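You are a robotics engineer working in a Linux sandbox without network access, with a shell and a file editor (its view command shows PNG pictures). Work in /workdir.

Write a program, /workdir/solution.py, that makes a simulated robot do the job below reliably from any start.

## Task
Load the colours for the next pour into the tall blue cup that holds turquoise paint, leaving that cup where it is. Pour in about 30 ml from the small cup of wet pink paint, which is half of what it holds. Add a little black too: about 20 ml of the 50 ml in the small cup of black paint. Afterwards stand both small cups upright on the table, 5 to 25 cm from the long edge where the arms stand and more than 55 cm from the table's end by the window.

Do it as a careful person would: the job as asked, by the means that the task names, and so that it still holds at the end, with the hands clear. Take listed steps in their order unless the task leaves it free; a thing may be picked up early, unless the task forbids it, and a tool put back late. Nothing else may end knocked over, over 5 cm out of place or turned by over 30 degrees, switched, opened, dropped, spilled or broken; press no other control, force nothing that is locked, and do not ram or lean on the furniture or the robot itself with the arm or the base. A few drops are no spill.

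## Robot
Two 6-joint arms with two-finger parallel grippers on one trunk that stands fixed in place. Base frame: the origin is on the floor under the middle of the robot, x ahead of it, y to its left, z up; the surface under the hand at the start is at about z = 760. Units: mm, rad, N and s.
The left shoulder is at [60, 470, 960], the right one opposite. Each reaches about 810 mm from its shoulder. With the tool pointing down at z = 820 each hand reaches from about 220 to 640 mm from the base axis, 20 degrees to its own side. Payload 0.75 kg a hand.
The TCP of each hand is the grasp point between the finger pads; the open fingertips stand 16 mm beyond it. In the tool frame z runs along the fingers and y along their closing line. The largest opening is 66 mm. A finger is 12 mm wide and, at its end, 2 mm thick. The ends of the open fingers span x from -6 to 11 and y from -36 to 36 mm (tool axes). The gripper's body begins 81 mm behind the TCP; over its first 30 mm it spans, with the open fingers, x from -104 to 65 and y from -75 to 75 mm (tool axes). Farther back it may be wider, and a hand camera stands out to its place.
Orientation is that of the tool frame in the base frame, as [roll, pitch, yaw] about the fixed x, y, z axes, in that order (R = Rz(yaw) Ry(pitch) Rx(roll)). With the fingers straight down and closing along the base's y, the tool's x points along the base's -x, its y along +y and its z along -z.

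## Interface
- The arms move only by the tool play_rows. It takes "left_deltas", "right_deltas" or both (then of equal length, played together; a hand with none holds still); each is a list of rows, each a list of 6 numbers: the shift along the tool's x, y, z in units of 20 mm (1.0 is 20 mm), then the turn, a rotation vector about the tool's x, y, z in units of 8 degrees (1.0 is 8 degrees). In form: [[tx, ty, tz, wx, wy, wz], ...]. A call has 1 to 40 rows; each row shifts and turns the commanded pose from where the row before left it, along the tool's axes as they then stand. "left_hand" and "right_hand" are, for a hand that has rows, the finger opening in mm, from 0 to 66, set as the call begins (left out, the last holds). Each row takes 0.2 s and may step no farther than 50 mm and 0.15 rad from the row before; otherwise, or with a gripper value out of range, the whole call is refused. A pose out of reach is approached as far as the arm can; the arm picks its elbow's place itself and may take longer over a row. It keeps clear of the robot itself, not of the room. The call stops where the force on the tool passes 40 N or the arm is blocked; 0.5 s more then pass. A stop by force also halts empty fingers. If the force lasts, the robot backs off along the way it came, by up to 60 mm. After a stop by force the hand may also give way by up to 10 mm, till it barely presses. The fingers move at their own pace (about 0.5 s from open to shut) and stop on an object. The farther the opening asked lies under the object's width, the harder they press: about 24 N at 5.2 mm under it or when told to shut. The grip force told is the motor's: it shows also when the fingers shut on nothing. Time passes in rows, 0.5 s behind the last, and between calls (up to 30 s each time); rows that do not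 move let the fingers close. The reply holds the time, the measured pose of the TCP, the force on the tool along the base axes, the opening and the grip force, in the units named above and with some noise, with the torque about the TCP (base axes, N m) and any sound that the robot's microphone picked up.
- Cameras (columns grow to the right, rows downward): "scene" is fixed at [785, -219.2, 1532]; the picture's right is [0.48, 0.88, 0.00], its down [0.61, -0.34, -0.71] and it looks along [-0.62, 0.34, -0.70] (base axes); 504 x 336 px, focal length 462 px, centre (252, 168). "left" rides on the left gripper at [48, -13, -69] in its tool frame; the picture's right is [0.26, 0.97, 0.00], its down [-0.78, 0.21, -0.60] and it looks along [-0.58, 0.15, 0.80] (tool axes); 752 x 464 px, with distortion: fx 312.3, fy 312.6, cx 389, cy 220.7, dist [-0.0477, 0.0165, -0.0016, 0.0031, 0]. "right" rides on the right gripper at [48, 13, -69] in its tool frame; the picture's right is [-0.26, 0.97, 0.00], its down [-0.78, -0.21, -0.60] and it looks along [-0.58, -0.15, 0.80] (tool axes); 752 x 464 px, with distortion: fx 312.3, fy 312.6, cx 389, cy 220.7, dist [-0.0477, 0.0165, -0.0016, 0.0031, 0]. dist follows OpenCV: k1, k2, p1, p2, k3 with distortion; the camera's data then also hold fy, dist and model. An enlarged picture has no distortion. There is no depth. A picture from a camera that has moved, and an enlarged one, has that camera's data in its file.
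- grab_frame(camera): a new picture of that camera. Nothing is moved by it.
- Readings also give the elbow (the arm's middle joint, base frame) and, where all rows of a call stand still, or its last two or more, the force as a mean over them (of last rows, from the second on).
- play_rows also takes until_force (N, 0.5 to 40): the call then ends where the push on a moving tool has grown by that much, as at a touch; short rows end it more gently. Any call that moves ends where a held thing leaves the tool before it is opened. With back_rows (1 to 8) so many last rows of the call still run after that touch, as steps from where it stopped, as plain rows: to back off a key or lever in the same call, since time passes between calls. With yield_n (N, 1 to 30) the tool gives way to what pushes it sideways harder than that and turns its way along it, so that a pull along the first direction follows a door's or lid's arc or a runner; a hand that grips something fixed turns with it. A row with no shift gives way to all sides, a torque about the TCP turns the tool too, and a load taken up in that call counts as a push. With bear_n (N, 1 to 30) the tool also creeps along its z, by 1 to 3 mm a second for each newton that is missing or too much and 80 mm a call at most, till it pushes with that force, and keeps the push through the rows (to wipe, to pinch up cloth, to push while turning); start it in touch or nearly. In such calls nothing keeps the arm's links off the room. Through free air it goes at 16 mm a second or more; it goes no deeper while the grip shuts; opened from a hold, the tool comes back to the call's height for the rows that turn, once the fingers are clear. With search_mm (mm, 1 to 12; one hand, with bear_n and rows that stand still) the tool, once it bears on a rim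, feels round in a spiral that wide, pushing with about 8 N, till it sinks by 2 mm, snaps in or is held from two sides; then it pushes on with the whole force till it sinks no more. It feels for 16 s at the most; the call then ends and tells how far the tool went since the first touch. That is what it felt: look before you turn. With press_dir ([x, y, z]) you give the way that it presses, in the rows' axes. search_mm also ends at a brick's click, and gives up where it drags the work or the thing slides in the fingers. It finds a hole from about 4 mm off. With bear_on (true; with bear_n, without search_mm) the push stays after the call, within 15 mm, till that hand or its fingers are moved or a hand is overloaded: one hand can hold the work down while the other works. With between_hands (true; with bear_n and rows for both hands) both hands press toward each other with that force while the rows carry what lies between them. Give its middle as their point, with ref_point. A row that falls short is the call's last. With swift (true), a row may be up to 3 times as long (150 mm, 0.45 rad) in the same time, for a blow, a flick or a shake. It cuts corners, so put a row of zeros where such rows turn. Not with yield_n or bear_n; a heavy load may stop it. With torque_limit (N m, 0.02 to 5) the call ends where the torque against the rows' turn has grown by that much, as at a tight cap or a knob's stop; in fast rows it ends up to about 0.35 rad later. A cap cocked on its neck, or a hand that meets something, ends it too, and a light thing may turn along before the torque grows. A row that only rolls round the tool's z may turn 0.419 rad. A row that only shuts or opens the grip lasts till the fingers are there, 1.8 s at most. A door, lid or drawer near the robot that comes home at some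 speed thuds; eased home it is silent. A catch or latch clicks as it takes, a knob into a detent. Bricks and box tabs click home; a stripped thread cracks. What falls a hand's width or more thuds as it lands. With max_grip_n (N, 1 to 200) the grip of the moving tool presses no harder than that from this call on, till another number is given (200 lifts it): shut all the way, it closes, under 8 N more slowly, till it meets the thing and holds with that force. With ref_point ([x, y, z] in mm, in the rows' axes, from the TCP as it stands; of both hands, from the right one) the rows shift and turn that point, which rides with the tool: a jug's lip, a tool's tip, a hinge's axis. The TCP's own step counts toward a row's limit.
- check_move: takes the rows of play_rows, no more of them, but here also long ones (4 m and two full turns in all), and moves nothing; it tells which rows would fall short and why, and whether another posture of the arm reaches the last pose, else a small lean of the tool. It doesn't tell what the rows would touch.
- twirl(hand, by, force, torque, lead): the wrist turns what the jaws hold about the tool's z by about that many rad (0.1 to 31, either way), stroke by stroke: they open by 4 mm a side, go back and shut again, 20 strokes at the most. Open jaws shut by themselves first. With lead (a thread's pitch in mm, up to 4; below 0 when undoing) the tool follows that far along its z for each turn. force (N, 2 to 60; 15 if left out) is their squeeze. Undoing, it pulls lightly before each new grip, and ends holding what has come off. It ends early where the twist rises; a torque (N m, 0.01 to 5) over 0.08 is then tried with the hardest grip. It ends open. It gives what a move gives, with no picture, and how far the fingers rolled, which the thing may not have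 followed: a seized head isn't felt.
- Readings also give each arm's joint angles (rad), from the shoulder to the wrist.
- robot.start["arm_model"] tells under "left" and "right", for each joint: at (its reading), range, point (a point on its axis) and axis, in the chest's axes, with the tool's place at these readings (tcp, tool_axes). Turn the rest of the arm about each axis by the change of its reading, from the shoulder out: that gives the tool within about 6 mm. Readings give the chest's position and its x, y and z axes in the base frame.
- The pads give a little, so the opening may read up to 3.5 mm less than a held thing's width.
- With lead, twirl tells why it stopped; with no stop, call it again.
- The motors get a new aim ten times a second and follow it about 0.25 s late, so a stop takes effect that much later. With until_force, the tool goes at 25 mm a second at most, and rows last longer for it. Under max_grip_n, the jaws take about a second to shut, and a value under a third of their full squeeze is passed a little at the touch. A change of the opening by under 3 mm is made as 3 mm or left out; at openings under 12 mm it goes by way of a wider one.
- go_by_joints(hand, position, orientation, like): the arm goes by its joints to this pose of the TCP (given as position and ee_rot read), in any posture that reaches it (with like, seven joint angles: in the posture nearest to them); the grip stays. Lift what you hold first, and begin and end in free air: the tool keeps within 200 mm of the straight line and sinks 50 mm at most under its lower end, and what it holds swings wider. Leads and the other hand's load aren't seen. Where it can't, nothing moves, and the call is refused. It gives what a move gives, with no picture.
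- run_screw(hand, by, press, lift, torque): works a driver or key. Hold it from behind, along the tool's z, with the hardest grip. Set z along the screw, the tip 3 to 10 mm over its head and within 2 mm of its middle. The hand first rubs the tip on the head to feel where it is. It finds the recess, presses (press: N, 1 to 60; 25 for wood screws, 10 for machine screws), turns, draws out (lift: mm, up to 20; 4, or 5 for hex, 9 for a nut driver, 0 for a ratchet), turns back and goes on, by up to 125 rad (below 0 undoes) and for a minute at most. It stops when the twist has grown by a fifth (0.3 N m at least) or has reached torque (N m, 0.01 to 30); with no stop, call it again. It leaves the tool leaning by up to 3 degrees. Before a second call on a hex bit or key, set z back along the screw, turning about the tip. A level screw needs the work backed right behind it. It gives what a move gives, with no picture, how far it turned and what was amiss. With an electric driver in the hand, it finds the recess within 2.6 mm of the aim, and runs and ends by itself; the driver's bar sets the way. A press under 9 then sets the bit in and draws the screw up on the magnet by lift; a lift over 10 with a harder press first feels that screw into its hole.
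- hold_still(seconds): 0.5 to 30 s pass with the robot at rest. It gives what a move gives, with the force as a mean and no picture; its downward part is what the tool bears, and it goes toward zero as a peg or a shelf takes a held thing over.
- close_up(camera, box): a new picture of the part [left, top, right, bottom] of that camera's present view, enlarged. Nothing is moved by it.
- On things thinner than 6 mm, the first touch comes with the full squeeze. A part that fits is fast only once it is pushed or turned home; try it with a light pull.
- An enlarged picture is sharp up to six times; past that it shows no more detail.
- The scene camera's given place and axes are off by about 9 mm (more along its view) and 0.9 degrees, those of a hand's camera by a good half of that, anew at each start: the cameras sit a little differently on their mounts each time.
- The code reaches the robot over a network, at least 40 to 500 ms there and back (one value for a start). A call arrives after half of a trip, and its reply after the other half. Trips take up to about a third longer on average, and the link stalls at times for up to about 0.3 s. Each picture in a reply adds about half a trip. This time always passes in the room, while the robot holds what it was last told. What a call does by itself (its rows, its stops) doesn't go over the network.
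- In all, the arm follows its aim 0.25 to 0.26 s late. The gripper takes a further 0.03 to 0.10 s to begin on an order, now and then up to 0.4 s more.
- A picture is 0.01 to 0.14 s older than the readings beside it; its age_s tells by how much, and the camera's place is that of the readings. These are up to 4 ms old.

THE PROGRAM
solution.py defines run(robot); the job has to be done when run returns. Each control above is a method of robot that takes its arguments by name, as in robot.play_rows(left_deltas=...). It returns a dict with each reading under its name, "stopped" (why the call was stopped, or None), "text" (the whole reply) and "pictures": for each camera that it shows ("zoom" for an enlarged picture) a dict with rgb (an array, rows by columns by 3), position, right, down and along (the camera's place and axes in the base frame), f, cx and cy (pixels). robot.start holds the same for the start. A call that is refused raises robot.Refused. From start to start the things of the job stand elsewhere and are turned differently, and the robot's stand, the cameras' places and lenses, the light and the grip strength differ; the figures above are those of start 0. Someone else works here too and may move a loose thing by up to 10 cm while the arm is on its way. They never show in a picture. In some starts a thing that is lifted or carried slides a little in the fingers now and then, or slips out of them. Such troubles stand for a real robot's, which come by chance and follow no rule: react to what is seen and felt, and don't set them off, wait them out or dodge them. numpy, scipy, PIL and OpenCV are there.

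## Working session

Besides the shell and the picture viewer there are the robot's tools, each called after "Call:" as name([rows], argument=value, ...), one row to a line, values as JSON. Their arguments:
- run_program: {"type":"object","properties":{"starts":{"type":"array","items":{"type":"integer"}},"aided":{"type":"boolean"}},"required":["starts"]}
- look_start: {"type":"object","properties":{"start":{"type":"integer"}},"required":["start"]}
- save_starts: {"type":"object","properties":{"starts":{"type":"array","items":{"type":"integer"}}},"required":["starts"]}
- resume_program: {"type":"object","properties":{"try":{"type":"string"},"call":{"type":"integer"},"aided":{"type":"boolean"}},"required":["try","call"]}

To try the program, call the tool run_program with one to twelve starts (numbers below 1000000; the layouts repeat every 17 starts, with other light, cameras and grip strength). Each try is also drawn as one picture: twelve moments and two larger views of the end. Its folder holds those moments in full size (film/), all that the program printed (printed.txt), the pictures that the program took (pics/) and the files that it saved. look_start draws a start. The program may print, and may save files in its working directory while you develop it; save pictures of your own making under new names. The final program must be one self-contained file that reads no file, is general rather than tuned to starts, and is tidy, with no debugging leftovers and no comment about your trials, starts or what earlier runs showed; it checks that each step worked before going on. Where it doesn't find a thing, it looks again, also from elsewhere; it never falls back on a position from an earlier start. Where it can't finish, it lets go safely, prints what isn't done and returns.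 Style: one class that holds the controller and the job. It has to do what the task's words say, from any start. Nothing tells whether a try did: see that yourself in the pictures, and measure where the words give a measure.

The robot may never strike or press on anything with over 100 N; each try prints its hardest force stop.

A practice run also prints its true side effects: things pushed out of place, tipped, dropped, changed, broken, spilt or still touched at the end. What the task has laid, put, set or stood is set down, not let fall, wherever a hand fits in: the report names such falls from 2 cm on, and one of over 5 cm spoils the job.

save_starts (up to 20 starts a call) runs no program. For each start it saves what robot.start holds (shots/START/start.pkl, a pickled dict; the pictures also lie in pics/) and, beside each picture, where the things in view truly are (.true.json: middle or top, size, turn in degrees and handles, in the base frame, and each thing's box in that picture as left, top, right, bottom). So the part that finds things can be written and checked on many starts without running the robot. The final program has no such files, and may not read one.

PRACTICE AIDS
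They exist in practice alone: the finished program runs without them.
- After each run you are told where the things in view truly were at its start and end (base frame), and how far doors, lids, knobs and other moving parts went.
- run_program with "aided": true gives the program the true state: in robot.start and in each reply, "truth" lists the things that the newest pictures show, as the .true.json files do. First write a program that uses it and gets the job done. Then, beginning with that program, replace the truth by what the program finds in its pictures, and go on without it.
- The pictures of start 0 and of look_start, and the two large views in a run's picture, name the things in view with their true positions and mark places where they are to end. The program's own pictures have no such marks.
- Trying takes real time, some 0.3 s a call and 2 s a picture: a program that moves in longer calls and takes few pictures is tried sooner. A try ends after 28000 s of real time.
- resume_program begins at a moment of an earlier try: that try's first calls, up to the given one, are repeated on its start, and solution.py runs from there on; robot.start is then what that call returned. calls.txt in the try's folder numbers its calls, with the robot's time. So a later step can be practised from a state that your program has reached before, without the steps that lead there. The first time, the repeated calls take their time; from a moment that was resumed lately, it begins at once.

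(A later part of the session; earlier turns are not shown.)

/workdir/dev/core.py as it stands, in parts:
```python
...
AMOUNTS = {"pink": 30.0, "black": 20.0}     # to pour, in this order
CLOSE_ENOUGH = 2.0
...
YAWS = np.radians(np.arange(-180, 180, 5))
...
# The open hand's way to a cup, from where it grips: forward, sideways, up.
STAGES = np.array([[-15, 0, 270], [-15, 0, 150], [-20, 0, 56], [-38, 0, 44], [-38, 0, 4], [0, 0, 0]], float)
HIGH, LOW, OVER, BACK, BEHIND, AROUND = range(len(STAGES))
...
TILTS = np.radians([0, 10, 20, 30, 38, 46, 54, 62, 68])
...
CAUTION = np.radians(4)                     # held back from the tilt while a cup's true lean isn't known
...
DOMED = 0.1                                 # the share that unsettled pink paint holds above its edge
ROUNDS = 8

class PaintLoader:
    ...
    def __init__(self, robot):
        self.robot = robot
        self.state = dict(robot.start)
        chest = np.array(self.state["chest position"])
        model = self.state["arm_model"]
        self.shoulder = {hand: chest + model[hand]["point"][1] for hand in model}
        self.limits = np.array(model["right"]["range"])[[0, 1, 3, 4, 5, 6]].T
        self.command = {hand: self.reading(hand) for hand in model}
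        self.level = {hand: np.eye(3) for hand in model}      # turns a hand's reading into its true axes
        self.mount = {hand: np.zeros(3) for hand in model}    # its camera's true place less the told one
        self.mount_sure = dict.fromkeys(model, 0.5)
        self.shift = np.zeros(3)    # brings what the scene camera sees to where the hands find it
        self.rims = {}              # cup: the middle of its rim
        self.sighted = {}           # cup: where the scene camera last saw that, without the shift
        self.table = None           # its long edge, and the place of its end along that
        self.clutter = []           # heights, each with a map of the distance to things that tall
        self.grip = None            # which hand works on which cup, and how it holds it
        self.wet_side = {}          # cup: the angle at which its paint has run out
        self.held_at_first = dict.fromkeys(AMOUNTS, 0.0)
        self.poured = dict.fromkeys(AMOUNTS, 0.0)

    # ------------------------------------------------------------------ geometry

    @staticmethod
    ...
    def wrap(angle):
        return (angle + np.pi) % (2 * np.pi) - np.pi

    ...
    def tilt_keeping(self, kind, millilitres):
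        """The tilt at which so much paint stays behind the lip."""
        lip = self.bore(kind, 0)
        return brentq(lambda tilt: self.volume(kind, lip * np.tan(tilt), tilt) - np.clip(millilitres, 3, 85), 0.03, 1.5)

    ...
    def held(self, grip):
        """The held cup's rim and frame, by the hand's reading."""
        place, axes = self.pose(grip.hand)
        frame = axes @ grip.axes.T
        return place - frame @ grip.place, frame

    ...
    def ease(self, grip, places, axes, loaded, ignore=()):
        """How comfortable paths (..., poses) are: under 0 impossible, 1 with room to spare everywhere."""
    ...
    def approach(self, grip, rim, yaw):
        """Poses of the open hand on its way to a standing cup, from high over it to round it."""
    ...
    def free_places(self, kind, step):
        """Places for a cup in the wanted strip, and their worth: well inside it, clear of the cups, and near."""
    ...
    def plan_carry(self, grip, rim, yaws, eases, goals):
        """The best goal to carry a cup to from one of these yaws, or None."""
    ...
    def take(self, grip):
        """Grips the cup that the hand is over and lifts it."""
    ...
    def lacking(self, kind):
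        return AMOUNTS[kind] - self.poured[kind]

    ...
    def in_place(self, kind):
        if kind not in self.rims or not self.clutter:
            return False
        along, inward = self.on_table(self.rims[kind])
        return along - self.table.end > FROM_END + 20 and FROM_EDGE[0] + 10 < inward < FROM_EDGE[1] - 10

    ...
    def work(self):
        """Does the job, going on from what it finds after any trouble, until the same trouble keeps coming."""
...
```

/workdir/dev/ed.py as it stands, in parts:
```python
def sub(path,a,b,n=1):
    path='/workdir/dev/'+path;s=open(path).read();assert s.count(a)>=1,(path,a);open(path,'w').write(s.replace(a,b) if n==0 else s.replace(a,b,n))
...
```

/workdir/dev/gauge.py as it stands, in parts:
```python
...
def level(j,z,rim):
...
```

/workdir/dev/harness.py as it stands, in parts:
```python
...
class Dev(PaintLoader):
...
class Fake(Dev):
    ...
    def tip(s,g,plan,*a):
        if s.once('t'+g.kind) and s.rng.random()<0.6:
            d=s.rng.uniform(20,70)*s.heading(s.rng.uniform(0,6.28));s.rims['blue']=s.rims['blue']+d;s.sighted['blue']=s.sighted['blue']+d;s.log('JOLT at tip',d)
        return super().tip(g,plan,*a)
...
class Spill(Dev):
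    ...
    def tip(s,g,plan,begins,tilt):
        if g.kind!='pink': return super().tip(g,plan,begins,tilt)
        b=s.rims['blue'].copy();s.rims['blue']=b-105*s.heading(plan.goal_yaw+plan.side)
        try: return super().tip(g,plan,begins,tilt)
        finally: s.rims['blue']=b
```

```bash
cd /workdir; sed -n 720,1050p dev/core.py
```

```text
            length = 10 * (top[7:] & top[5:-2] & ~top[2:-5] & ~top[:-7] & seen[:-7]).sum(1)
            beyond = np.convolve(top.mean(1), np.ones(70) / 70)[:len(length)]
            length = np.convolve(length * np.clip(1 - 3 * beyond, 0, 1), np.ones(3) / 3, "same")
            best = max(best, (length.max(), alongs[length.argmax()] + 10.5))
        return best

    def map_clutter(self, views):
        """Maps how tall things may be: up to the first layer where some picture shows flat table behind them."""
        def disc(diameter):
            return cv2.getStructuringElement(cv2.MORPH_ELLIPSE, (int(diameter / MAP_CELL),) * 2)

        def broad(cells):
            return cv2.morphologyEx(cells.astype(np.uint8), cv2.MORPH_OPEN, disc(35))

        places = MAP_CORNER + MAP_CELL * self.grid(*map(np.arange, MAP_SHAPE)).reshape(*MAP_SHAPE, 2)
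        points, free = self.from_table(places), places[..., 1] < 30
        for kind, rim in self.rims.items():
            free |= np.linalg.norm((points - rim)[..., :2], axis=-1) < CUPS[kind][0] + 25
        covered, hidden = np.array([~free] * (len(LAYERS) - 1)), np.zeros(MAP_SHAPE, np.uint8)
        for view in views:
            flat, sight = self.flat(view), view.place - points
            steep, behind = self.unit(sight)[..., 2] > 0.42, np.zeros(MAP_SHAPE, bool)
            for kind, rim in self.rims.items():
                for height in np.linspace(0, CUPS[kind][2], 5):
                    passing = points + sight * height / sight[..., 2:]
                    behind |= np.linalg.norm((passing - rim)[..., :2], axis=-1) < CUPS[kind][0] + 5
            hidden |= behind & steep
            for layer, height in zip(covered, LAYERS):
                pixels = self.project(view, points + height * UP)
                clear = steep & self.within(view, pixels) & self.lookup(flat, pixels) & ~(behind & (height == 0))
                layer &= cv2.dilate(broad(~clear), disc(25)) > 0
        covered = np.logical_and.accumulate(covered)
        covered[:-1] &= cv2.dilate(hidden, disc(35)) == 0    # what is low there is taken for the cups themselves
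        self.clutter = [(height, MAP_CELL * cv2.distanceTransform(1 - broad(layer), cv2.DIST_L2, 5))
                        for height, layer in zip(LAYERS[1:], covered)]

    # ------------------------------------------------------------------ planning

    @staticmethod
    def hand_balls(opening):
        """The gripper as balls in the tool frame: x, y, z, radius. The fingers come first."""
        finger = [(1, 12, 5), (5, -5, 9), (10, -28, 14), (16, -52, 20), (14, -72, 20)]
        balls = [(PAD_MIDDLE, side * (opening / 2 + out), z, r) for side in (-1, 1) for out, z, r in finger]
        balls += [(x, y, -96, 20) for x in (-18, 25) for y in (-57, -20, 20, 57)]
        balls += [(48, 0, -82, 24), (-82, -10, -104, 26), (-82, 10, -104, 26), (-45, 0, -130, 28),
                  (0, 0, -140, 40), (0, 0, -WRIST, 40)]
        return np.array(balls, float)

    def cup_balls(self, grip):
        """The held cup's wall as small balls in the tool frame."""
        top, foot, height = CUPS[grip.kind]
        share, angle = self.grid(np.linspace(0, 1, 4), np.arange(12) * np.pi / 6).T
        wall = (top + (foot - top) * share)[:, None] * self.heading(angle) - np.outer(share * height, UP)
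        return np.column_stack([(wall - grip.place) @ grip.axes, np.ones(len(wall))])

    def planned_grip(self, kind, hand, slope, branch):
        """A grip: the tool's place and axes in the cup's frame, whose origin is the rim's middle."""
        c, s = np.cos(slope), np.sin(slope)
        axes = np.array([[s, 0, c], [0, -1, 0], [c, 0, -s]])
        return SimpleNamespace(kind=kind, hand=hand, branch=branch, axes=axes,
                               place=np.array([GRIP_PAST_MIDDLE, 0, -GRIP_DEPTH]) - PAD_MIDDLE * axes[:, 0])

    @staticmethod
    def holding(grip, rims, frames):
        """Tool poses that put the cup's rim and frame there."""
        places = rims + frames @ grip.place
        return places, np.broadcast_to(frames @ grip.axes, places.shape + (3,))

    def room(self, points, radii, ignore):
        """How far these balls stay from the robot's stand, the cups and the clutter."""
        gap = np.linalg.norm(np.maximum(np.maximum(STAND[0] - points, points - STAND[1]), 0), axis=-1)
        posts = [(rim, CUPS[kind][0]) for kind, rim in self.rims.items() if kind not in ignore]
        posts += [(shoulder, 100.0) for shoulder in self.shoulder.values()]
        for top, radius in posts:
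            aside = np.hypot(points[..., 0] - top[0], points[..., 1] - top[1]) - radius
            gap = np.minimum(gap, np.hypot(np.maximum(aside, 0), np.maximum(points[..., 2] - top[2], 0)))
        cells = (self.on_table(points) - MAP_CORNER)[..., ::-1] / MAP_CELL
        for height, aside in self.clutter:
            gap = np.minimum(gap, np.hypot(self.lookup(aside, cells), np.maximum(points[..., 2] - TABLE_Z - height, 0)))
        return (gap - radii).min(-1)

    def ease(self, grip, places, axes, loaded, ignore=()):
        """How comfortable paths (..., poses) are: under 0 impossible, 1 with room to spare everywhere."""
        q = self.inverse(grip.hand, places, axes, grip.branch)
        free = np.minimum(q - self.limits[0], self.limits[1] - q).min(-1)
        ease = np.minimum((free - 0.08) / 0.35, (np.abs(q[..., 4]) - 0.18) / 0.35)
        ease = np.minimum(ease, (q[..., 2] - LEAN - 0.25) / 0.5).min(-1)
        ease = np.where(np.abs(np.diff(q, axis=-2)).max((-1, -2), initial=0) > 1.6, -1.0, ease)
        possible = ease > 0
        balls = np.vstack([self.hand_balls(54), self.cup_balls(grip)]) if loaded else self.hand_balls(OPEN)
        places, axes = places[possible], axes[possible]
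        wrist = places - WRIST * axes[..., 2]
        elbow = self.forward(grip.hand, q[possible])[2]
        forearm = wrist[..., None, :] + np.array([[0.2], [0.4], [0.6]]) * (elbow - wrist)[..., None, :]
        points = np.concatenate([places[..., None, :] + balls[:, :3] @ np.swapaxes(axes, -1, -2), forearm], -2)
        gap = self.room(points, np.append(balls[:, 3], [30] * 3), (grip.kind, *ignore)).min(-1)
        ease[possible] = np.minimum(ease[possible], np.maximum((gap - 6) / 30, -0.5))
        return np.minimum(ease, 1 + 0.1 * (ease - 1))

    def approach(self, grip, rim, yaw):
        """Poses of the open hand on its way to a standing cup, from high over it to round it."""
        frames = self.turn(2, yaw)[..., None, :, :]
        places, axes = self.holding(grip, rim[..., None, :] + (frames @ STAGES[..., None])[..., 0], frames)
        reach = (places - WRIST * axes[..., 2] - self.shoulder[grip.hand])[..., HIGH, :]
        out = np.linalg.norm(reach[..., :2], axis=-1, keepdims=True)
        excess = np.maximum(out - np.sqrt(550**2 - reach[..., 2:]**2), 0)
        places[..., HIGH, :2] -= reach[..., :2] / out * excess
        return places, axes

    def carry(self, grip, start, yaw, end, end_yaw):
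        """Poses that take an upright cup from one place and yaw to another at carrying height."""
        share = np.linspace(0, 1, 9)
        rims = start + share[:, None] * (end - start)
        rims[:, 2] = TABLE_Z + CARRY_HEIGHT + CUPS[grip.kind][2]
        return self.holding(grip, rims, self.turn(2, yaw + share * self.wrap(end_yaw - yaw)))

    def pouring(self, grip, yaw, side, tilts):
        """Poses that tilt the cup over the blue one; side is the lip's angle in the cup's frame."""
        lip = CUPS[grip.kind][0] * self.heading(side)
        balls = np.vstack([self.hand_balls(54), self.cup_balls(grip)])
        frames = self.turn(1, TILTS) @ self.turn(2, -side)
        points = (grip.place + balls[:, :3] @ grip.axes.T - lip) @ np.swapaxes(frames, 1, 2)
        aside = np.maximum(np.hypot(points[..., 0] + LIP_PAST_MIDDLE, points[..., 1]) - CUPS["blue"][0] - 5, 0)
        over = (balls[:, 3] + POUR_GAP)**2 - aside**2
        heights = np.where(over > 0, np.sqrt(np.abs(over)) - points[..., 2], 0).max(1)
        heights = np.interp(tilts, TILTS, np.maximum.accumulate(heights[::-1])[::-1])
        way = np.asarray(yaw + side)[..., None]
        frames = self.turn(2, way) @ self.turn(1, tilts) @ self.turn(2, -side)
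        lips = self.rims["blue"] + LIP_PAST_MIDDLE * self.heading(way) + heights[:, None] * UP
        return self.holding(grip, lips - frames @ lip, frames)

    def pour_goals(self, grip, distance=PEEK_DISTANCE):
        """For each yaw, the best side to pour at, and the places beside the blue cup from which the hand sees it."""
        eases = np.array([self.ease(grip, *self.pouring(grip, YAWS, side, TILTS), True, ["blue"])
                          for side in POUR_SIDES])
        worths = -0.25 * POUR_SIDES**2
        best = np.where(eases > 0, np.sqrt(np.abs(eases)) + worths[:, None], -1).argmax(0)
        which, bearings = self.grid(np.arange(len(YAWS)), PEEK_BEARINGS).T
        yaws, best, which = YAWS[which.astype(int)], best[which.astype(int)], which.astype(int)
        over = np.append(self.rims["blue"][:2], TABLE_Z + CARRY_HEIGHT + CUPS[grip.kind][2])
        rims = over - np.linspace(distance, 30, 3)[:, None] * self.heading(yaws + bearings)[:, None]
        peek = self.ease(grip, *self.holding(grip, rims, self.turn(2, yaws)[:, None]), True)
        half_hidden = (bearings > 0) == (grip.hand == "left")    # by the finger nearer to the camera
        return SimpleNamespace(rims=rims[:, 0], yaws=yaws, eases=np.minimum(eases[best, which], peek),
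                               worths=worths[best] - 0.08 * half_hidden, sides=POUR_SIDES[best])

    def stand_goals(self, grip, rims, worths):
        """These places to stand a cup at, each at many yaws."""
        which, yaws = self.grid(np.arange(len(rims)), YAWS[::3]).T
        which = which.astype(int)
        return SimpleNamespace(rims=rims[which], yaws=yaws, worths=worths[which], sides=np.zeros(len(yaws)),
                               eases=self.ease(grip, *self.approach(grip, rims[which], yaws), False))

    def free_places(self, kind, step):
        """Places for a cup in the wanted strip, and their worth: well inside it, clear of the cups, and near."""
        home, least = self.rims[kind], self.table.end + FROM_END
        places = self.grid(least + np.arange(40, 700, step), np.arange(FROM_EDGE[0] + 25, FROM_EDGE[1] - 24, step))
        rims = self.from_table(places)
        rims[:, 2] = home[2]
        nearest = np.min([np.hypot(*(rims - rim)[:, :2].T) - CUPS[other][0] - CUPS[kind][0]
                          for other, rim in self.rims.items() if other != kind], 0)
        worths = (0.6 * np.minimum((places[:, 0] - least) / 80, 1) + 0.4 * np.minimum(nearest / 70, 1)
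                  + 0.4 * np.minimum((100 - np.abs(places[:, 1] - np.mean(FROM_EDGE))) / 50, 1)
                  - np.linalg.norm(rims - home, axis=1) / 2000)
        return rims[nearest > 25], worths[nearest > 25]

    def plan_carry(self, grip, rim, yaws, eases, goals):
        """The best goal to carry a cup to from one of these yaws, or None."""
        worst = np.minimum(eases[:, None], goals.eases)
        turned = np.abs(self.wrap(goals.yaws - yaws[:, None]))
        merits = np.sqrt(np.abs(worst)) + 0.1 * (eases[:, None] + goals.eases) + goals.worths - 0.05 * turned
        starts, ends = np.nonzero(worst > 0)
        best = None
        for i, j in sorted(zip(starts, ends), key=lambda pair: -merits[pair])[:400]:
            if best and merits[i, j] <= best.merit:
                break
            places, axes = self.carry(grip, rim, yaws[i], goals.rims[j], goals.yaws[j])
            ease = min(self.ease(grip, places[None], axes[None], True)[0], worst[i, j])
            merit = merits[i, j] - np.sqrt(worst[i, j]) + np.sqrt(abs(ease))
            if ease > 0 and (best is None or merit > best.merit):
                best = SimpleNamespace(merit=merit, ease=ease, grip=grip, yaw=yaws[i], goal=goals.rims[j],
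                                       goal_yaw=goals.yaws[j], side=goals.sides[j])
        return best

    def plan_held(self, grip, goals):
        rim, frame = self.held(grip)
        return self.plan_carry(grip, rim, np.array([self.yaw_of(frame)]), np.ones(1), goals)

    def plan_pick(self, kind, rim, goals_of):
        """The best way to take up a cup that stands there, for the goals that a grip has; or None."""
        plans = []
        for hand, slope, branch in itertools.product(self.shoulder, GRIP_SLOPES, (1, -1)):
            grip = self.planned_grip(kind, hand, np.radians(slope), branch)
            eases = self.ease(grip, *self.approach(grip, rim, YAWS), False)
            plan = self.plan_carry(grip, rim, YAWS, eases, goals_of(grip)) if eases.max() > 0 else None
            if plan:
                plan.merit -= 0.01 * abs(slope - GRIP_SLOPES[0])
                plans.append(plan)
        return max(plans, key=lambda plan: plan.merit, default=None)

    def handier_places(self, kind):
        """Places from which a cup is easy to pour, and how easy."""
        rims, _ = self.free_places(kind, 75.0)
        plans = [self.plan_pick(kind, rim, self.pour_goals) for rim in rims]
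        merits = np.array([plan.merit if plan and plan.ease > 2 * TIGHT else 0.0 for plan in plans])
        return rims[merits > 0], merits[merits > 0]

    # ------------------------------------------------------------------ finding things

    def survey(self):
        """Finds the cups, the table's edge and end, and what stands in the way."""
        views = [self.view(self.robot.start["pictures"]["scene"], "scene")]
        for hand in (*self.shoulder, None):
            self.find_cups(views, [kind for kind in ("blue", "pink") if kind not in self.rims])
            for view, rim in itertools.product(views, list(self.rims.values())):
                if self.table is None:
                    self.find_edge(view, rim)
            if self.table is not None or hand is None:
                break
            self.park(hand)
            views += [self.look("scene"), *self.pan(hand)]
        if self.table is None:
            raise RuntimeError("the table's long edge wasn't found")
        views += self.lookout(0)
        self.find_cups(views, [kind for kind in CUPS if kind not in self.rims])
        views += self.search()
        nearest = min(self.on_table(rim)[0] for rim in self.rims.values())
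        self.table.end = nearest    # it is at least that far
        for toward in (300, 450, 150):
            views += self.lookout(nearest - toward)
            length, end = max(map(self.find_end, views[-len(PANS):]))
            if length > 300:
                self.table.end = end
                break
        self.map_clutter(views)

    def search(self):
        """Looks from more and more places until the three cups of the job are known. Returns the pictures."""
        views = []
        for along in (None, 0, -250, 250, -500, 500):
            if {"blue", *AMOUNTS} <= set(self.rims):
                break
            views += [self.look("scene")] if along is None else self.lookout(along)
            self.find_cups(views[-len(PANS):], [kind for kind in CUPS if kind not in self.rims])
        missing = {"blue", *AMOUNTS} - set(self.rims)
        if missing:
            raise RuntimeError(f"no standing {' or '.join(sorted(missing))} cup was found")
        return views

    def sightings(self):
        """The rims of those standing cups of the job that the scene camera shows clearly."""
        view, rims = self.look("scene"), {}
        for kind in ("blue", *AMOUNTS):
            if self.grip is None or kind != self.grip.kind:
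                sure, rim = self.spot(view, kind, self.rims[kind], 140)
                if sure > SURE + (-0.15 if np.linalg.norm(rim - self.rims[kind]) < NEAR else 0.05):
                    rims[kind] = rim
        return rims

    def notice_moves(self):
        """Notes the cups that the scene camera shows elsewhere than it last did. Returns those that have stayed."""
        stayed = set()
        for kind, rim in self.sightings().items():
            if kind in self.sighted and np.linalg.norm(rim - self.shift - self.sighted[kind]) < STEADY:
                stayed.add(kind)
            elif np.linalg.norm(rim - self.rims[kind]) > NEAR:
                self.rims[kind] = rim
            self.sighted[kind] = rim - self.shift
        return stayed

    def note(self, kind, rim):
        """Notes where a hand finds a cup. If it was seen nearly there, all that was seen is shifted to suit."""
        shift = rim - self.sighted.get(kind, self.rims[kind] - self.shift)
        if np.hypot(*shift[:2]) > DISAGREEMENT:
            shift[:2] = self.shift[:2]
        change, self.shift = shift - self.shift, shift
        self.table.origin += change
        self.rims = {other: rim if other == kind else known + change for other, known in self.rims.items()}

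    # ------------------------------------------------------------------ taking a cup

    def plan_next(self, kind):
        """How to take a cup and where to: to the blue cup, to a handier place for that, or to its final place."""
        rim = self.rims[kind]
        if self.lacking(kind) < CLOSE_ENOUGH:
            places, plan = self.free_places(kind, 25.0), None
        else:
            plan = self.plan_pick(kind, rim, self.pour_goals)
            if plan and plan.ease > TIGHT:
                return plan, True
            places = self.handier_places(kind)
        move = self.plan_pick(kind, rim, lambda grip: self.stand_goals(grip, *places)) if len(places[0]) else None
        if plan and (move is None or move.ease < 1.5 * plan.ease):
            return plan, True
        if move is None:
            raise RuntimeError(f"no hand can take the {kind} cup where it has to go")
        return move, False

    def hover(self, kind):
        """Brings a hand over a cup, planning anew if it has been moved. Returns the plan and whether it pours."""
        for _ in range(3):
            self.notice_moves()
            plan, pours = self.plan_next(kind)
            grip, known = plan.grip, self.rims[kind]
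            self.make_way(grip.hand)
            places, axes = self.approach(grip, known, plan.yaw)
            self.swing(grip.hand, places[HIGH], axes[HIGH], grip.branch)
            self.grip, grip.yaw, grip.home = grip, plan.yaw, known
            sure, rim = self.spot(self.look(grip.hand), kind, known, 150)
            if sure < SURE or np.linalg.norm(rim - known) < DISAGREEMENT:
                self.follow(grip.hand, places[LOW], axes[LOW])
                sure, rim = self.spot(self.look(grip.hand), kind, known, 130)
                if sure < SURE:
                    raise RuntimeError(f"the {kind} cup isn't where it was")
                if np.linalg.norm(rim - known) < DISAGREEMENT:
                    grip.home = rim
                    return plan, pours
            self.withdraw()
            self.rims[kind] = rim
        raise RuntimeError(f"the {kind} cup keeps moving")

    def read_standing(self, grip, rim):
        """Finds the standing cup under the open hand, and by it how the hand truly leans."""
        hand, frame = grip.hand, self.turn(2, self.yaw_of(self.held(grip)[1]))
        view = self.look(hand)
        rim, seen = self.fit_rim(view, grip.kind, rim, frame, 16)
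        if seen < SEEN:
            raise RuntimeError(f"the {grip.kind} cup doesn't stand under the hand")
        view = self.enlarge(hand, view, rim, 1.3 * CUPS[grip.kind][0])
        for _ in range(2):
            cup = self.read_cup(view, grip.kind, rim, frame, 3)
```

```bash
cd /workdir; sed -n 1050,1361p dev/core.py; cat dev/ed.py
```

```text
            cup = self.read_cup(view, grip.kind, rim, frame, 3)
            if cup is None or cup.axis[2] < 0.98:
                raise RuntimeError(f"the {grip.kind} cup isn't seen standing upright")
            rim, frame = cup.rim, self.onto(frame[:, 2], cup.axis) @ frame
        upright, place = self.onto(cup.axis, UP), self.pose(hand)[0]
        self.level[hand] = upright @ self.level[hand]
        return place + upright @ (rim - place)

    def centre_over(self, grip):
        """Brings the open hand right over the cup, clear of its rim. Returns the rim's middle."""
        rim = grip.home
        for _ in range(4):
            places, axes = self.approach(grip, rim, grip.yaw)
            self.follow(grip.hand, places[OVER], axes[OVER], speed=60.0)
            rim = self.read_standing(grip, rim)
            off = self.pose(grip.hand)[0] - self.approach(grip, rim, grip.yaw)[0][OVER]
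            if np.linalg.norm(off) < 7:
                return rim
        raise RuntimeError(f"the hand doesn't get over the {grip.kind} cup")

    def surround(self, grip, rim):
        """Lowers the open fingers behind the cup and slides them round it by sight. Returns the rim's middle."""
        hand, frame = grip.hand, self.turn(2, grip.yaw)
        places, axes = self.approach(grip, rim, grip.yaw)
        self.follow(hand, places[BACK:AROUND], axes[BACK:AROUND], speed=45.0)
        self.settle(hand, places[BEHIND], axes[BEHIND])
        for short in (18, 0, 0, 0, 0):
            self.follow(hand, *self.holding(grip, rim - short * frame[:, 0], frame), speed=30.0)
            rim, seen = self.fit_rim(self.look(hand), grip.kind, rim, frame, 12)
            if seen < SEEN:
                raise RuntimeError(f"the {grip.kind} cup isn't between the fingers")
            if np.linalg.norm(self.held(grip)[0] - rim) < 4:
                break
        return rim

    def take(self, grip):
        """Grips the cup that the hand is over and lifts it."""
        hand, kind, frame = grip.hand, grip.kind, self.turn(2, grip.yaw)
        rim = self.surround(grip, self.centre_over(grip))
        self.note(kind, rim)
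        self.fingers(hand, 0, rows=7)
        if not self.holds(grip):
            raise RuntimeError(f"the fingers didn't get the {kind} cup")
        place, axes = self.pose(hand)
        grip.home, grip.place, grip.axes = rim, (place - rim) @ frame, frame.T @ axes
        self.follow(hand, *self.holding(grip, rim + 15 * UP, frame), speed=25.0)
        self.measure(grip)
        grip.first_place = grip.place
        places, axes = self.carry(grip, rim, grip.yaw, rim, grip.yaw)
        self.follow(hand, places[0], axes[0], speed=60.0)

    def holds(self, grip):
        return 2 * CUPS[grip.kind][1] - 4 < self.state[grip.hand + "_width"] < OPEN - 3

    def measure(self, grip):
        """Looks into the upright held cup. Notes where it has slid to, and returns its millilitres."""
        for _ in range(3):
            if not self.holds(grip):
                raise RuntimeError(f"the {grip.kind} cup has slipped out of the fingers")
            rim, frame = self.held(grip)
            wet_side = self.wet_side.get(grip.kind)
            cup = self.read_cup(self.look(grip.hand), grip.kind, rim, frame, 13, SQUEEZED, wet_side)
            if cup is not None:
                grip.place = grip.place + (rim - cup.rim) @ frame
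                if wet_side is None:    # the highest reading counts, as glints make the paint look less
                    self.held_at_first[grip.kind] = max(self.held_at_first[grip.kind], cup.paint)
                return cup.paint
            self.wait(1.5)
        raise RuntimeError(f"the {grip.kind} cup isn't seen clearly in the fingers")

    def measure_at_rest(self, grip):
        """The millilitres in the held cup after pouring, once the paint has run down the wall and come to rest."""
        readings = []
        for seconds in (10, 8, 10, 12):
            self.wait(seconds)
            readings.append(self.measure(grip))
            if len(readings) > 1 and abs(readings[-1] - readings[-2]) < 0.4:
                break
        return max(readings[-2:])

    # ------------------------------------------------------------------ pouring

    def lacking(self, kind):
        return AMOUNTS[kind] - self.poured[kind]

    def go(self, grip, rim, yaw):
        """Carries the upright cup to over a place."""
        start, frame = self.held(grip)
        self.follow(grip.hand, *self.carry(grip, start, self.yaw_of(frame), rim, yaw))

    def find_blue(self, grip):
        """Carries the cup to the blue one and looks where that is, from farther aside if need be. Returns the plan."""
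        looked_at, distance = None, PEEK_DISTANCE
        for _ in range(6):
            if looked_at is None:
                self.notice_moves()
            goals = self.pour_goals(grip, distance)
            if looked_at is not None:
                goals.worths += 0.3 * (np.abs(self.wrap(goals.yaws - looked_at)) < 0.3)
            plan = self.plan_held(grip, goals)
            if plan is None:
                raise RuntimeError("the blue cup is out of this grip's reach")
            if looked_at is not None and abs(self.wrap(plan.goal_yaw - looked_at)) < 0.3:
                return plan
            self.go(grip, plan.goal, plan.goal_yaw)
            blue, looked_at = self.blue_beside(grip, self.look(grip.hand)), None
            distance = distance + 45 if blue is None else PEEK_DISTANCE
            if blue is not None and np.linalg.norm(blue - self.rims["blue"]) < NEAR:
                self.note("blue", blue)
                looked_at = plan.goal_yaw
            elif blue is not None:
                self.rims["blue"] = blue
        raise RuntimeError("the blue cup isn't under the hand")

    def ready(self, grip):
        """Whether the tilted cup is still firm in the fingers and the blue one under it. Corrects the aim."""
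        view, known = self.look(grip.hand), self.rims["blue"]
        rim, frame = self.held(grip)
        found, seen = self.fit_rim(view, grip.kind, rim, frame, 6, SQUEEZED)
        if seen < SEEN or np.linalg.norm((found - rim) @ frame / [3, 3, 6]) > 1:
            return False
        blue = self.blue_beside(grip, view)
        if blue is None:    # too little of its rim shows, so its colour has to do
            inside = self.project(view, self.ring(known, 0.8 * CUPS["blue"][0]))
            shown = self.lookup(self.uncovered(grip, view), inside).sum()
            return self.lookup(self.tint(view, "blue"), inside).sum() >= 0.35 * shown
        self.rims["blue"] = blue
        return np.linalg.norm(blue - known) < NEAR

    def tip(self, grip, plan, begins, tilt):
        """Tilts the cup to short of where the paint begins to run, gently on to the full tilt, and back upright.

        Returns the tilt reached, or None if something was amiss and the cup wasn't tilted all the way.
        """
        def way(start, end):
            return self.pouring(grip, plan.goal_yaw, plan.side, np.linspace(start, end, 7))

        before = min(begins, tilt) - np.radians(6)
        back = way(before, 0)
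        self.follow(grip.hand, *way(0, before), speed=60.0, spin=20.0)
        reached = None
        if self.ready(grip):
            self.wet_side[grip.kind] = plan.side
            self.follow(grip.hand, *way(before, tilt), speed=40.0, spin=8.0)
            self.wait(2.0)
            reached = np.arccos(self.held(grip)[1][2, 2])
            back = way(reached, 0)
        self.follow(grip.hand, *back, speed=60.0, spin=20.0)
        return reached

    def pour(self, grip):
        """Pours in rounds. The first stops short, and each tells how much extra tilt the thick paint needs."""
        kind, plan, extra = grip.kind, None, -CAUTION
        for _ in range(ROUNDS):
            if plan is None or "blue" not in self.notice_moves():
                plan = self.find_blue(grip)
                beside = self.rims["blue"] - CUPS[kind][0] * self.heading(plan.goal_yaw + plan.side)
                self.go(grip, beside, plan.goal_yaw)
                self.measure(grip)
            place, slid = grip.place, grip.place - grip.first_place
            if np.hypot(*slid[:2]) > 7 or abs(slid[2]) > 11:
                raise RuntimeError(f"the {kind} cup has slid too far in the fingers")
            full = self.held_at_first[kind]
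            tilt = self.tilt_keeping(kind, full - AMOUNTS[kind]) + extra
            if tilt > TILTS[-1]:
                break
            reached = self.tip(grip, plan, self.tilt_keeping(kind, full - self.poured[kind]), tilt)
            left = self.measure_at_rest(grip)
            self.poured[kind] = self.held_at_first[kind] - left
            print(f"The {kind} cup holds {left:.0f} of its {self.held_at_first[kind]:.0f} ml.")
            if self.lacking(kind) < CLOSE_ENOUGH:
                return
            if reached is None:
                plan = None
            else:
                extra = max(reached - self.tilt_keeping(kind, left), extra + np.radians(0.7))
            if np.hypot(*(grip.place - place)[:2]) > 2.5:
                extra -= CAUTION
        raise RuntimeError(f"the {kind} paint didn't run as it should")

    # ------------------------------------------------------------------ setting a cup down

    def put_down(self, grip, rim, yaw):
        """Stands the upright held cup at a place, takes the hand away and sees that the cup stands there."""
        hand, frame = grip.hand, self.turn(2, yaw)
        self.go(grip, rim, yaw)
        self.follow(hand, *self.holding(grip, rim + 30 * UP, frame), speed=70.0)
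        try:
            self.measure(grip)
        except RuntimeError as trouble:
            print(f"Setting the cup down without a look, as {trouble}.")
        self.follow(hand, *self.holding(grip, rim + np.outer([8, -4], UP), frame), speed=18.0)
        self.rims[grip.kind] = rim = np.append(self.held(grip)[0][:2], rim[2])
        self.sighted.pop(grip.kind, None)
        self.withdraw(up_to=OVER)
        self.rims[grip.kind][:2] = self.read_standing(grip, rim)[:2]
        self.withdraw()

    def put_away(self, grip):
        """Stands the held cup where it is wanted or, if this grip can't, back where it stood."""
        self.notice_moves()
        plan = self.plan_held(grip, self.stand_goals(grip, *self.free_places(grip.kind, 25.0)))
        self.put_down(grip, *((plan.goal, plan.goal_yaw) if plan else (grip.home, grip.yaw)))

    def withdraw(self, up_to=HIGH):
        """Opens the hand and backs it up out of the cups' way."""
        grip = self.grip
        if self.state[grip.hand + "_width"] < OPEN - 1:
            self.fingers(grip.hand, OPEN)
        rim, frame = self.held(grip)
        rim[2] = min(rim[2], grip.home[2] + 20)
        places, axes = self.approach(grip, rim, self.yaw_of(frame))
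        for stage in range(BEHIND, up_to - 1, -1):
            if places[stage, 2] > self.pose(grip.hand)[0][2] - 3:
                self.follow(grip.hand, places[stage], axes[stage], speed=40.0 if stage > LOW else 100.0)
        if up_to == HIGH:
            self.grip = None

    def recover(self):
        """After trouble: stands a cup that is still held back where it was, and takes the hands away."""
        grip = self.grip
        if grip is not None and self.holds(grip):
            rim, frame = self.held(grip)
            if rim[2] > grip.home[2] + 25:
                rim[2] = TABLE_Z + CARRY_HEIGHT + CUPS[grip.kind][2]
                self.follow(grip.hand, *self.holding(grip, rim, self.onto(frame[:, 2], UP) @ frame), speed=60.0)
                self.put_down(grip, grip.home, grip.yaw)
            else:
                self.follow(grip.hand, *self.holding(grip, np.append(rim[:2], grip.home[2] - 2), frame), speed=18.0)
        if self.grip is not None:
            self.withdraw()
        for hand in self.shoulder:
            self.park(hand)

    # ------------------------------------------------------------------ the job

    def in_place(self, kind):
        if kind not in self.rims or not self.clutter:
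            return False
        along, inward = self.on_table(self.rims[kind])
        return along - self.table.end > FROM_END + 20 and FROM_EDGE[0] + 10 < inward < FROM_EDGE[1] - 10

    def undone(self):
        """The cups that still have to be poured from or stood in place."""
        return [kind for kind in AMOUNTS if self.lacking(kind) >= CLOSE_ENOUGH or not self.in_place(kind)]

    def handle(self, kind):
        """Takes a cup, pours from it if that is due and can be done from there, and stands it down."""
        plan, pours = self.hover(kind)
        self.take(plan.grip)
        if pours:
            self.pour(plan.grip)
            self.put_away(plan.grip)
        else:
            self.put_down(plan.grip, plan.goal, plan.goal_yaw)

    def advance(self, afresh):
        """Handles the next cup, if one is left. Returns whether the job is then seen to be done."""
        if afresh:
            self.recover()
            self.rims = {kind: rim for kind, rim in self.rims.items() if kind == "white"}
        if self.clutter:
            self.search()
        else:
            self.survey()
        if self.undone():
            self.handle(self.undone()[0])
        if self.undone():
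            return False
        self.recover()
        seen = self.sightings()
        self.rims.update(seen)
        if not afresh and not set(AMOUNTS) <= set(seen):
            return self.advance(afresh=True)
        return not self.undone()

    def work(self):
        """Does the job, going on from what it finds after any trouble, until the same trouble keeps coming."""
        troubles, afresh = [], False
        for _ in range(ATTEMPTS):
            try:
                if self.advance(afresh):
                    break
                afresh = False
            except (RuntimeError, ValueError) as trouble:
                print(f"Trouble: {trouble}.")
                troubles.append(str(trouble))
                afresh = True
                if troubles.count(troubles[-1]) == 3:
                    break
        self.let_go()
        self.report()

    def let_go(self):
        for _ in range(3):
            try:
                return self.recover()
            except RuntimeError as trouble:
                print(f"Trouble in letting go: {trouble}.")
        print("Not done: the hands aren't clear.")

    def report(self):
        for kind, amount in AMOUNTS.items():
            print(f"Poured {self.poured[kind]:.0f} ml of {kind} paint.")
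            if abs(self.lacking(kind)) > 0.2 * amount:
                print(f"Not done: it should be about {amount:.0f} ml.")
            if not self.in_place(kind):
                print(f"Not done: the {kind} cup isn't seen standing where it is wanted.")


def run(robot):
    PaintLoader(robot).work()
def sub(path,a,b,n=1):
    path='/workdir/dev/'+path;s=open(path).read();assert s.count(a)>=1,(path,a);open(path,'w').write(s.replace(a,b) if n==0 else s.replace(a,b,n))
def between(path,a,b,new):
    path='/workdir/dev/'+path;s=open(path).read();i=s.index(a);k=s.index(b,i) if b else len(s);open(path,'w').write(s[:i]+new+s[k:])
```

```bash
cd /workdir; cat > tmp/e1.py <<'EOF'
import sys;sys.path.insert(0,'/workdir/dev')
from ed import sub,between
f='core.py'
sub(f,"[-20, 0, 56]","[2, 0, 60]")
sub(f,"ROUNDS = 8","ROUNDS = 10")
sub(f,"""        self.poured = dict.fromkeys(AMOUNTS, 0.0)
""","""        self.poured = dict.fromkeys(AMOUNTS, 0.0)
        self.pourings = dict.fromkeys(AMOUNTS, 0)    # how often a cup has been taken up to pour from
        self.failed_grips = []
""")
sub(f,"""            eases = self.ease(grip, *self.approach(grip, rim, YAWS), False)
            plan = self.plan_carry(grip, rim, YAWS, eases,""","""            eases = self.ease(grip, *self.approach(grip, rim, YAWS), False)
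            for failed in self.failed_grips:
                if (failed.kind, failed.hand) == (kind, hand):
                    eases[np.abs(self.wrap(YAWS - failed.yaw)) < 0.5] *= 0.3
            plan = self.plan_carry(grip, rim, YAWS, eases,""")
sub(f,"""        if self.lacking(kind) < CLOSE_ENOUGH:
            places, plan = self.free_places(kind, 25.0), None""","""        if not self.pour_due(kind):
            places, plan = self.free_places(kind, 25.0), None""")
sub(f,"""            if cup is None or cup.axis[2] < 0.98:""","""            if cup is None or cup.axis @ self.level[hand][:, 2] < 0.98:""")
sub(f,"""            if np.linalg.norm(self.held(grip)[0] - rim) < 4:
                break
        return rim
""","""            off = np.linalg.norm(self.held(grip)[0] - rim)
            if off < 4:
                break
        if off > 7:
            raise RuntimeError(f"the fingers don't get round the {grip.kind} cup")
        return rim
""")
sub(f,"""        return AMOUNTS[kind] - self.poured[kind]
""","""        return AMOUNTS[kind] - self.poured[kind]

    def pour_due(self, kind):
        \"\"\"Whether enough is lacking to be worth one more grip; each grip that has been tried asks for more.\"\"\"
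        return self.lacking(kind) >= CLOSE_ENOUGH + 0.05 * AMOUNTS[kind] * self.pourings[kind]
""")
sub(f,"""        kind, plan, extra = grip.kind, None, -CAUTION
""","""        kind, plan, extra = grip.kind, None, -CAUTION
        self.pourings[kind] += 1
""")
sub(f,"""            if tilt > TILTS[-1]:
                break
            reached = self.tip(grip, plan, self.tilt_keeping(kind, full - self.poured[kind]), tilt)
""","""            if tilt > TILTS[-1] + CAUTION:
                break
            reached = self.tip(grip, plan, self.tilt_keeping(kind, full - self.poured[kind]), min(tilt, TILTS[-1]))
""")
sub(f,"if self.lacking(kind) >= CLOSE_ENOUGH or not self.in_place(kind)]","if self.pour_due(kind) or not self.in_place(kind)]")
sub(f,"""        self.take(plan.grip)
        if pours:""","""        try:
            self.take(plan.grip)
        except RuntimeError:
            self.failed_grips.append(plan.grip)
            raise
        if pours:""")
sub(f,"""until the same trouble keeps coming.\"\"\"""","""until the same trouble keeps it from progress.\"\"\"""")
sub(f,"""                troubles.append(str(trouble))
""","""                troubles.append((str(trouble), round(sum(self.poured.values()) / 5)))
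""")
EOF
python tmp/e1.py; awk 'length>120' dev/core.py; python -c "import sys;sys.path.insert(0,'dev');import core"; cat dev/harness.py | head -120
cat > solution.py <<'EOF'
import sys;sys.path.insert(0,'/workdir/dev')
import harness,core
def run(robot): harness.Dev(robot).work()
EOF
```

```text
        """Does the job, going on from what it finds after any trouble, until the same trouble keeps it from progress."""
import sys,glob,pickle,json;sys.path.insert(0,'/workdir/dev')
import numpy as np,cv2
from core import *
from exp import Log,load
NAMES={'pink':'used cup with dried pink paint','black':'small paint cup','blue':'blue rinsing cup','white':'white mixing cup'}
def note(T,r):
    for t in r.get('truth',[]): T[t['name']]=t
def true_rim(T,k):
    return np.array(T[NAMES[k]]['centre'],float)+UP*CUPS[k][2]/2
def true_table(T):
    e=T['table front edge'];a=np.radians(e['yaw']+90);n=np.array([np.cos(a),np.sin(a),0]);t=np.cross(UP,n)
    return SimpleNamespace(origin=np.array(e['top'])-135*n-1150*t,axes=np.array([t,n]),end=0.)
def with_pics(run):
    """log entries with rgb restored"""
    run=glob.glob(f'/workdir/runs/{run}*')[0] if not run.startswith('/') else run
    L=load(run);fs=[f for f in sorted(glob.glob(run+'/pics/*.png')) if not f.split('/')[-1].startswith('000')];i=0
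    for n,name,kw,d in L:
        for c,p in d['pictures'].items():
            if n==0: f=f'{run}/pics/000_{c}.png'
            else: f=fs[i];i+=1;assert f.endswith(c+'.png'),(f,c)
            p['rgb']=cv2.imread(f)[...,::-1].copy();p['file']=f
        if not d['pictures']: del d['pictures']
    return L
def draw(j,v,curves,k=1):
    im=cv2.resize(np.ascontiguousarray(np.clip(v.image[...,::-1],0,255).astype(np.uint8)),None,fx=k,fy=k,interpolation=cv2.INTER_CUBIC)
    for X,col in curves:
        for u in j.project(v,X).reshape(-1,2):
            cv2.circle(im,tuple(int(x) for x in (u+.5)*k),1,col,-1)
    return im
def montage(ims,cols,w,path='/workdir/tmp/a.png',labels=None):
    hh=max(int(w*i.shape[0]/i.shape[1]) for i in ims);o=[]
    for n,im in enumerate(ims):
        if im.ndim==2: im=np.dstack([im]*3)
        im=cv2.resize(im,(w,int(w*im.shape[0]/im.shape[1])),interpolation=cv2.INTER_AREA);t=np.zeros((hh,w,3),np.uint8);t[:len(im)]=im
        cv2.putText(t,str(labels[n] if labels else n),(4,18),0,.6,(0,255,255),2);o.append(t)
    while len(o)%cols:o.append(o[0]*0)
    cv2.imwrite(path,np.vstack([np.hstack(o[i:i+cols]) for i in range(0,len(o),cols)]))
def fmt(w):
    if isinstance(w,(float,np.floating)): return '%.2f'%w
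    if isinstance(w,np.ndarray): return np.array2string(w,precision=2 if np.abs(w).max()<2 else 1,suppress_small=True)
    return str(w)
class Dev(PaintLoader):
    def __init__(s,robot):
        s.T={};note(s.T,robot.start);super().__init__(Log(robot))
    def act(s,name,**kw):
        r=super().act(name,**kw);note(s.T,r);return r
    def log(s,*w): print(s.robot.n,s.state['clock'],*[fmt(x) for x in w],file=open('log.txt','a'))
    def truth(s,k):
        t=s.T.get(NAMES[k]);return (np.array(t['centre']),t['tilt']) if t else None
    def read_cup(s,view,kind,rim,frame,span,*a):
        c=super().read_cup(view,kind,rim,frame,span,*a);t=s.truth(kind)
        pickle.dump((s.robot.n,SimpleNamespace(**{**vars(view),'image':view.image.astype(np.uint8)}),kind,rim,frame,span,span<5,t),open('cups.pkl','ab'))
        s.log('standing' if span<5 else 'held',*(['NOT SEEN'] if c is None else ['ml %.1f sure %.2f'%(c.paint,c.sure),'moved',(c.rim-rim)@frame,'lean %.1f'%np.degrees(np.arccos(c.axis[2]))]));return c
    def plan_next(s,kind):
        p,pours=super().plan_next(kind);s.log('plan',kind,pours,p.grip.hand,p.grip.branch,p.ease,np.degrees([p.yaw,p.goal_yaw,p.side]));return p,pours
    def spot(s,view,kind,around,span):
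        r=super().spot(view,kind,around,span)
        if span in (130,140,150): s.log({130:'low',140:'scene',150:'high'}[span],kind,r[0],r[1]-around)
        return r
    def blue_beside(s,g,v):
        b=super().blue_beside(g,v);s.log('blue',None if b is None else b-s.rims['blue'],*(['err',b-true_rim(s.T,'blue')] if b is not None and s.truth('blue') else []));return b
    def wait(s,sec):
        super().wait(sec)
        if sec==2:
            g=s.grip;s.look(g.hand);rim,fr=s.held(g);t=s.truth(g.kind)
            s.log('tilt - read %.1f'%np.degrees(np.arccos(fr[2,2])),'true',t and t[1],*(['off blue',(rim-fr[:,2]*CUPS[g.kind][2]/2-t[0])-(s.rims['blue']-true_rim(s.T,'blue'))] if t else []))
    def read_standing(s,g,rim):
        r=super().read_standing(g,rim);s.log('level',np.degrees(Rotation.from_matrix(s.level[g.hand]).as_rotvec()),'mount',s.mount[g.hand],s.mount_sure[g.hand],'err',*([r-true_rim(s.T,g.kind)] if s.truth(g.kind) else []));return r
    def ready(s,g):
        r=super().ready(g);s.log('ready',r);return r
    def note(s,kind,rim):
        super().note(kind,rim);s.log('shift',s.shift)
    def report(s):
        super().report()
        if s.clutter: s.log('final',*[s.on_table(s.rims[k])-[s.table.end,0] for k in AMOUNTS if k in s.rims])
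class Fake(Dev):
    """rehearses troubles: wrong beliefs about places, and a cup let go low over the table"""
    def __init__(s,robot):
        super().__init__(robot);s.rng=np.random.default_rng(int(abs(robot.start['left_position'][0]*1000+robot.start['right_position'][1]*77)));s.did=set();s.blind=False
    def once(s,key):
        new=key not in s.did;s.did.add(key);return new
    def jolt(s,kind):
        d=s.rng.uniform(40,100)*s.heading(s.rng.uniform(0,6.28));s.rims[kind]=s.rims[kind]+d;s.sighted[kind]=s.sighted.get(kind,s.rims[kind]-d-s.shift)+d;s.log('JOLT',kind,d)
    def notice_moves(s): return {} if s.blind else super().notice_moves()
    def hover(s,kind):
        if s.once('h'+kind): s.jolt(kind);s.blind=True
        try: return super().hover(kind)
        finally: s.blind=False
    def find_blue(s,g):
        if s.once('b'+g.kind): s.jolt('blue');s.blind=True
        try: return super().find_blue(g)
        finally: s.blind=False
    def tip(s,g,plan,*a):
        if s.once('t'+g.kind) and s.rng.random()<0.6:
            d=s.rng.uniform(20,70)*s.heading(s.rng.uniform(0,6.28));s.rims['blue']=s.rims['blue']+d;s.sighted['blue']=s.sighted['blue']+d;s.log('JOLT at tip',d)
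        return super().tip(g,plan,*a)
    def measure(s,g):
        if g.kind=='pink' and s.rng.random()<0 and s.once('drop'):
            s.follow(g.hand,*s.holding(g,g.home+4*UP,s.turn(2,g.yaw)),speed=20.)
            s.log('DROP');s.fingers(g.hand,OPEN);s.follow(g.hand,*s.holding(g,g.home+70*UP-20*s.heading(g.yaw),s.turn(2,g.yaw)),speed=40.);s.fingers(g.hand,0,7)
        return super().measure(g)
def items(f):
    f=open(f,'rb')
    while True:
        try: yield pickle.load(f)
        except EOFError: return
class Spill(Dev):
    """calibration: one colour is poured beside the blue cup, so that the report tells the amount"""
    def tip(s,g,plan,begins,tilt):
        if g.kind!='pink': return super().tip(g,plan,begins,tilt)
        b=s.rims['blue'].copy();s.rims['blue']=b-105*s.heading(plan.goal_yaw+plan.side)
        try: return super().tip(g,plan,begins,tilt)
        finally: s.rims['blue']=b
```

```bash
cd /workdir; python - <<'EOF'
import sys;sys.path.insert(0,'/workdir/dev')
from ed import sub
sub('core.py','''"""Does the job, going on from what it finds after any trouble, until the same trouble keeps it from progress."""''','''"""Does the job, going on from what it finds after any trouble, until one keeps coming with no progress."""''')
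EOF
awk 'length>120' dev/core.py
```

```text
(no output)
```

Call:
run_program(starts=[56,52,15,7], aided=true)

```text
start 56: the program ran to its end; ended at 334 s after 145 calls; force stops 0; side effects: none; picture: runs/022_start56/film.png
truly, at the start (base frame, mm): used cup with dried pink paint middle [418.0, 341.0, 790.0], turned 66.0 degrees; blue rinsing cup middle [514.0, 98.0, 815.0], turned 29.0 degrees; small paint cup middle [331.0, 18.0, 788.0], turned -178.0 degrees; black paint bottle nozzle cap middle [643.0, 200.0, 978.0], turned -105.0 degrees
truly, at the end (base frame, mm): used cup with dried pink paint middle [408.0, 353.0, 790.0], turned 69.0 degrees; blue rinsing cup middle [514.0, 98.0, 815.0], turned 29.0 degrees; small paint cup middle [371.0, 78.0, 788.0], turned -172.0 degrees; microfibre cloth middle [401.0, -431.0, 762.0], its own corners [[245.0, -262.0, 740.0], [246.0, -585.0, 737.0], [556.0, -593.0, 763.0], [558.0, -270.0, 765.0]], 100% lying open
The pink cup holds 41 of its 59 ml.
The pink cup holds 31 of its 59 ml.
The black cup holds 35 of its 47 ml.
The black cup holds 26 of its 47 ml.
Poured 28 ml of pink paint.
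Poured 20 ml of black paint.

start 52: the program ran to its end; ended at 316 s after 143 calls; force stops 0; side effects: none; picture: runs/022_start52/film.png
truly, at the start (base frame, mm): used cup with dried pink paint middle [377.0, 145.0, 790.0], turned 150.0 degrees; blue rinsing cup middle [505.0, 43.0, 815.0], turned -48.0 degrees; table front edge top [405.0, 400.0, 760.0], turned -90.0 degrees; small paint cup middle [399.0, -89.0, 788.0], turned 147.0 degrees; black paint bottle nozzle cap middle [674.0, 100.0, 978.0], turned -105.0 degrees
truly, at the end (base frame, mm): used cup with dried pink paint middle [422.0, 177.0, 790.0], turned 119.0 degrees; blue rinsing cup middle [505.0, 43.0, 815.0], turned -48.0 degrees; table front edge top [405.0, 400.0, 760.0], turned -90.0 degrees; small paint cup middle [403.0, -59.0, 788.0], turned 149.0 degrees; microfibre cloth middle [401.0, -531.0, 762.0], its own corners [[245.0, -362.0, 740.0], [245.0, -685.0, 737.0], [556.0, -693.0, 763.0], [558.0, -370.0, 765.0]], 100% lying open
The pink cup holds 47 of its 59 ml.
The pink cup holds 29 of its 59 ml.
The black cup holds 34 of its 48 ml.
The black cup holds 28 of its 48 ml.
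Poured 30 ml of pink paint.
Poured 20 ml of black paint.

start 15: the program ran to its end; ended at 432 s after 192 calls; force stops 0; side effects: none; picture: runs/022_start15/film.png
truly, at the start (base frame, mm): used cup with dried pink paint middle [326.0, 87.0, 790.0], turned -77.0 degrees; blue rinsing cup middle [438.0, 94.0, 815.0], turned -177.0 degrees; table front edge top [355.0, 350.0, 760.0], turned -90.0 degrees; small paint cup middle [410.0, -159.0, 788.0], turned -49.0 degrees; black paint bottle nozzle cap middle [650.0, 111.0, 978.0], turned -105.0 degrees; white mixing cup middle [600.0, -110.0, 808.0], turned -90.0 degrees
truly, at the end (base frame, mm): used cup with dried pink paint middle [366.0, 274.0, 790.0], turned -86.0 degrees; blue rinsing cup middle [438.0, 94.0, 815.0], turned -177.0 degrees; small paint cup middle [399.0, -51.0, 788.0], turned -44.0 degrees; microfibre cloth middle [351.0, -581.0, 762.0], its own corners [[195.0, -412.0, 740.0], [196.0, -735.0, 737.0], [506.0, -743.0, 763.0], [508.0, -420.0, 765.0]], 100% lying open; sponge middle [564.0, -468.0, 776.0]
The pink cup holds 45 of its 59 ml.
The pink cup holds 32 of its 59 ml.
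The pink cup holds 28 of its 59 ml.
The black cup holds 39 of its 48 ml.
The black cup holds 29 of its 48 ml.
Poured 30 ml of pink paint.
Poured 19 ml of black paint.

start 7: the program ran to its end; ended at 304 s after 135 calls; force stops 0; side effects: none; picture: runs/022_start7/film.png
truly, at the start (base frame, mm): used cup with dried pink paint middle [425.0, 310.0, 790.0], turned -137.0 degrees; blue rinsing cup middle [500.0, 118.0, 815.0], turned -133.0 degrees; table front edge top [405.0, 500.0, 760.0], turned -90.0 degrees; small paint cup middle [301.0, -34.0, 788.0], turned 169.0 degrees; black paint bottle nozzle cap middle [700.0, 280.0, 978.0], turned -105.0 degrees; black paint bottle middle [700.0, 280.0, 864.0], turned -105.0 degrees
truly, at the end (base frame, mm): used cup with dried pink paint middle [416.0, 304.0, 790.0], turned -137.0 degrees; blue rinsing cup middle [500.0, 118.0, 815.0], turned -133.0 degrees; table front edge top [405.0, 500.0, 760.0], turned -90.0 degrees; small paint cup middle [371.0, 426.0, 788.0], turned -144.0 degrees; microfibre cloth middle [401.0, -431.0, 762.0], its own corners [[245.0, -262.0, 740.0], [246.0, -585.0, 737.0], [556.0, -593.0, 763.0], [558.0, -270.0, 765.0]], 100% lying open
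The pink cup holds 44 of its 59 ml.
The pink cup holds 30 of its 59 ml.
The black cup holds 37 of its 48 ml.
The black cup holds 29 of its 48 ml.
Poured 29 ml of pink paint.
Poured 19 ml of black paint.
```

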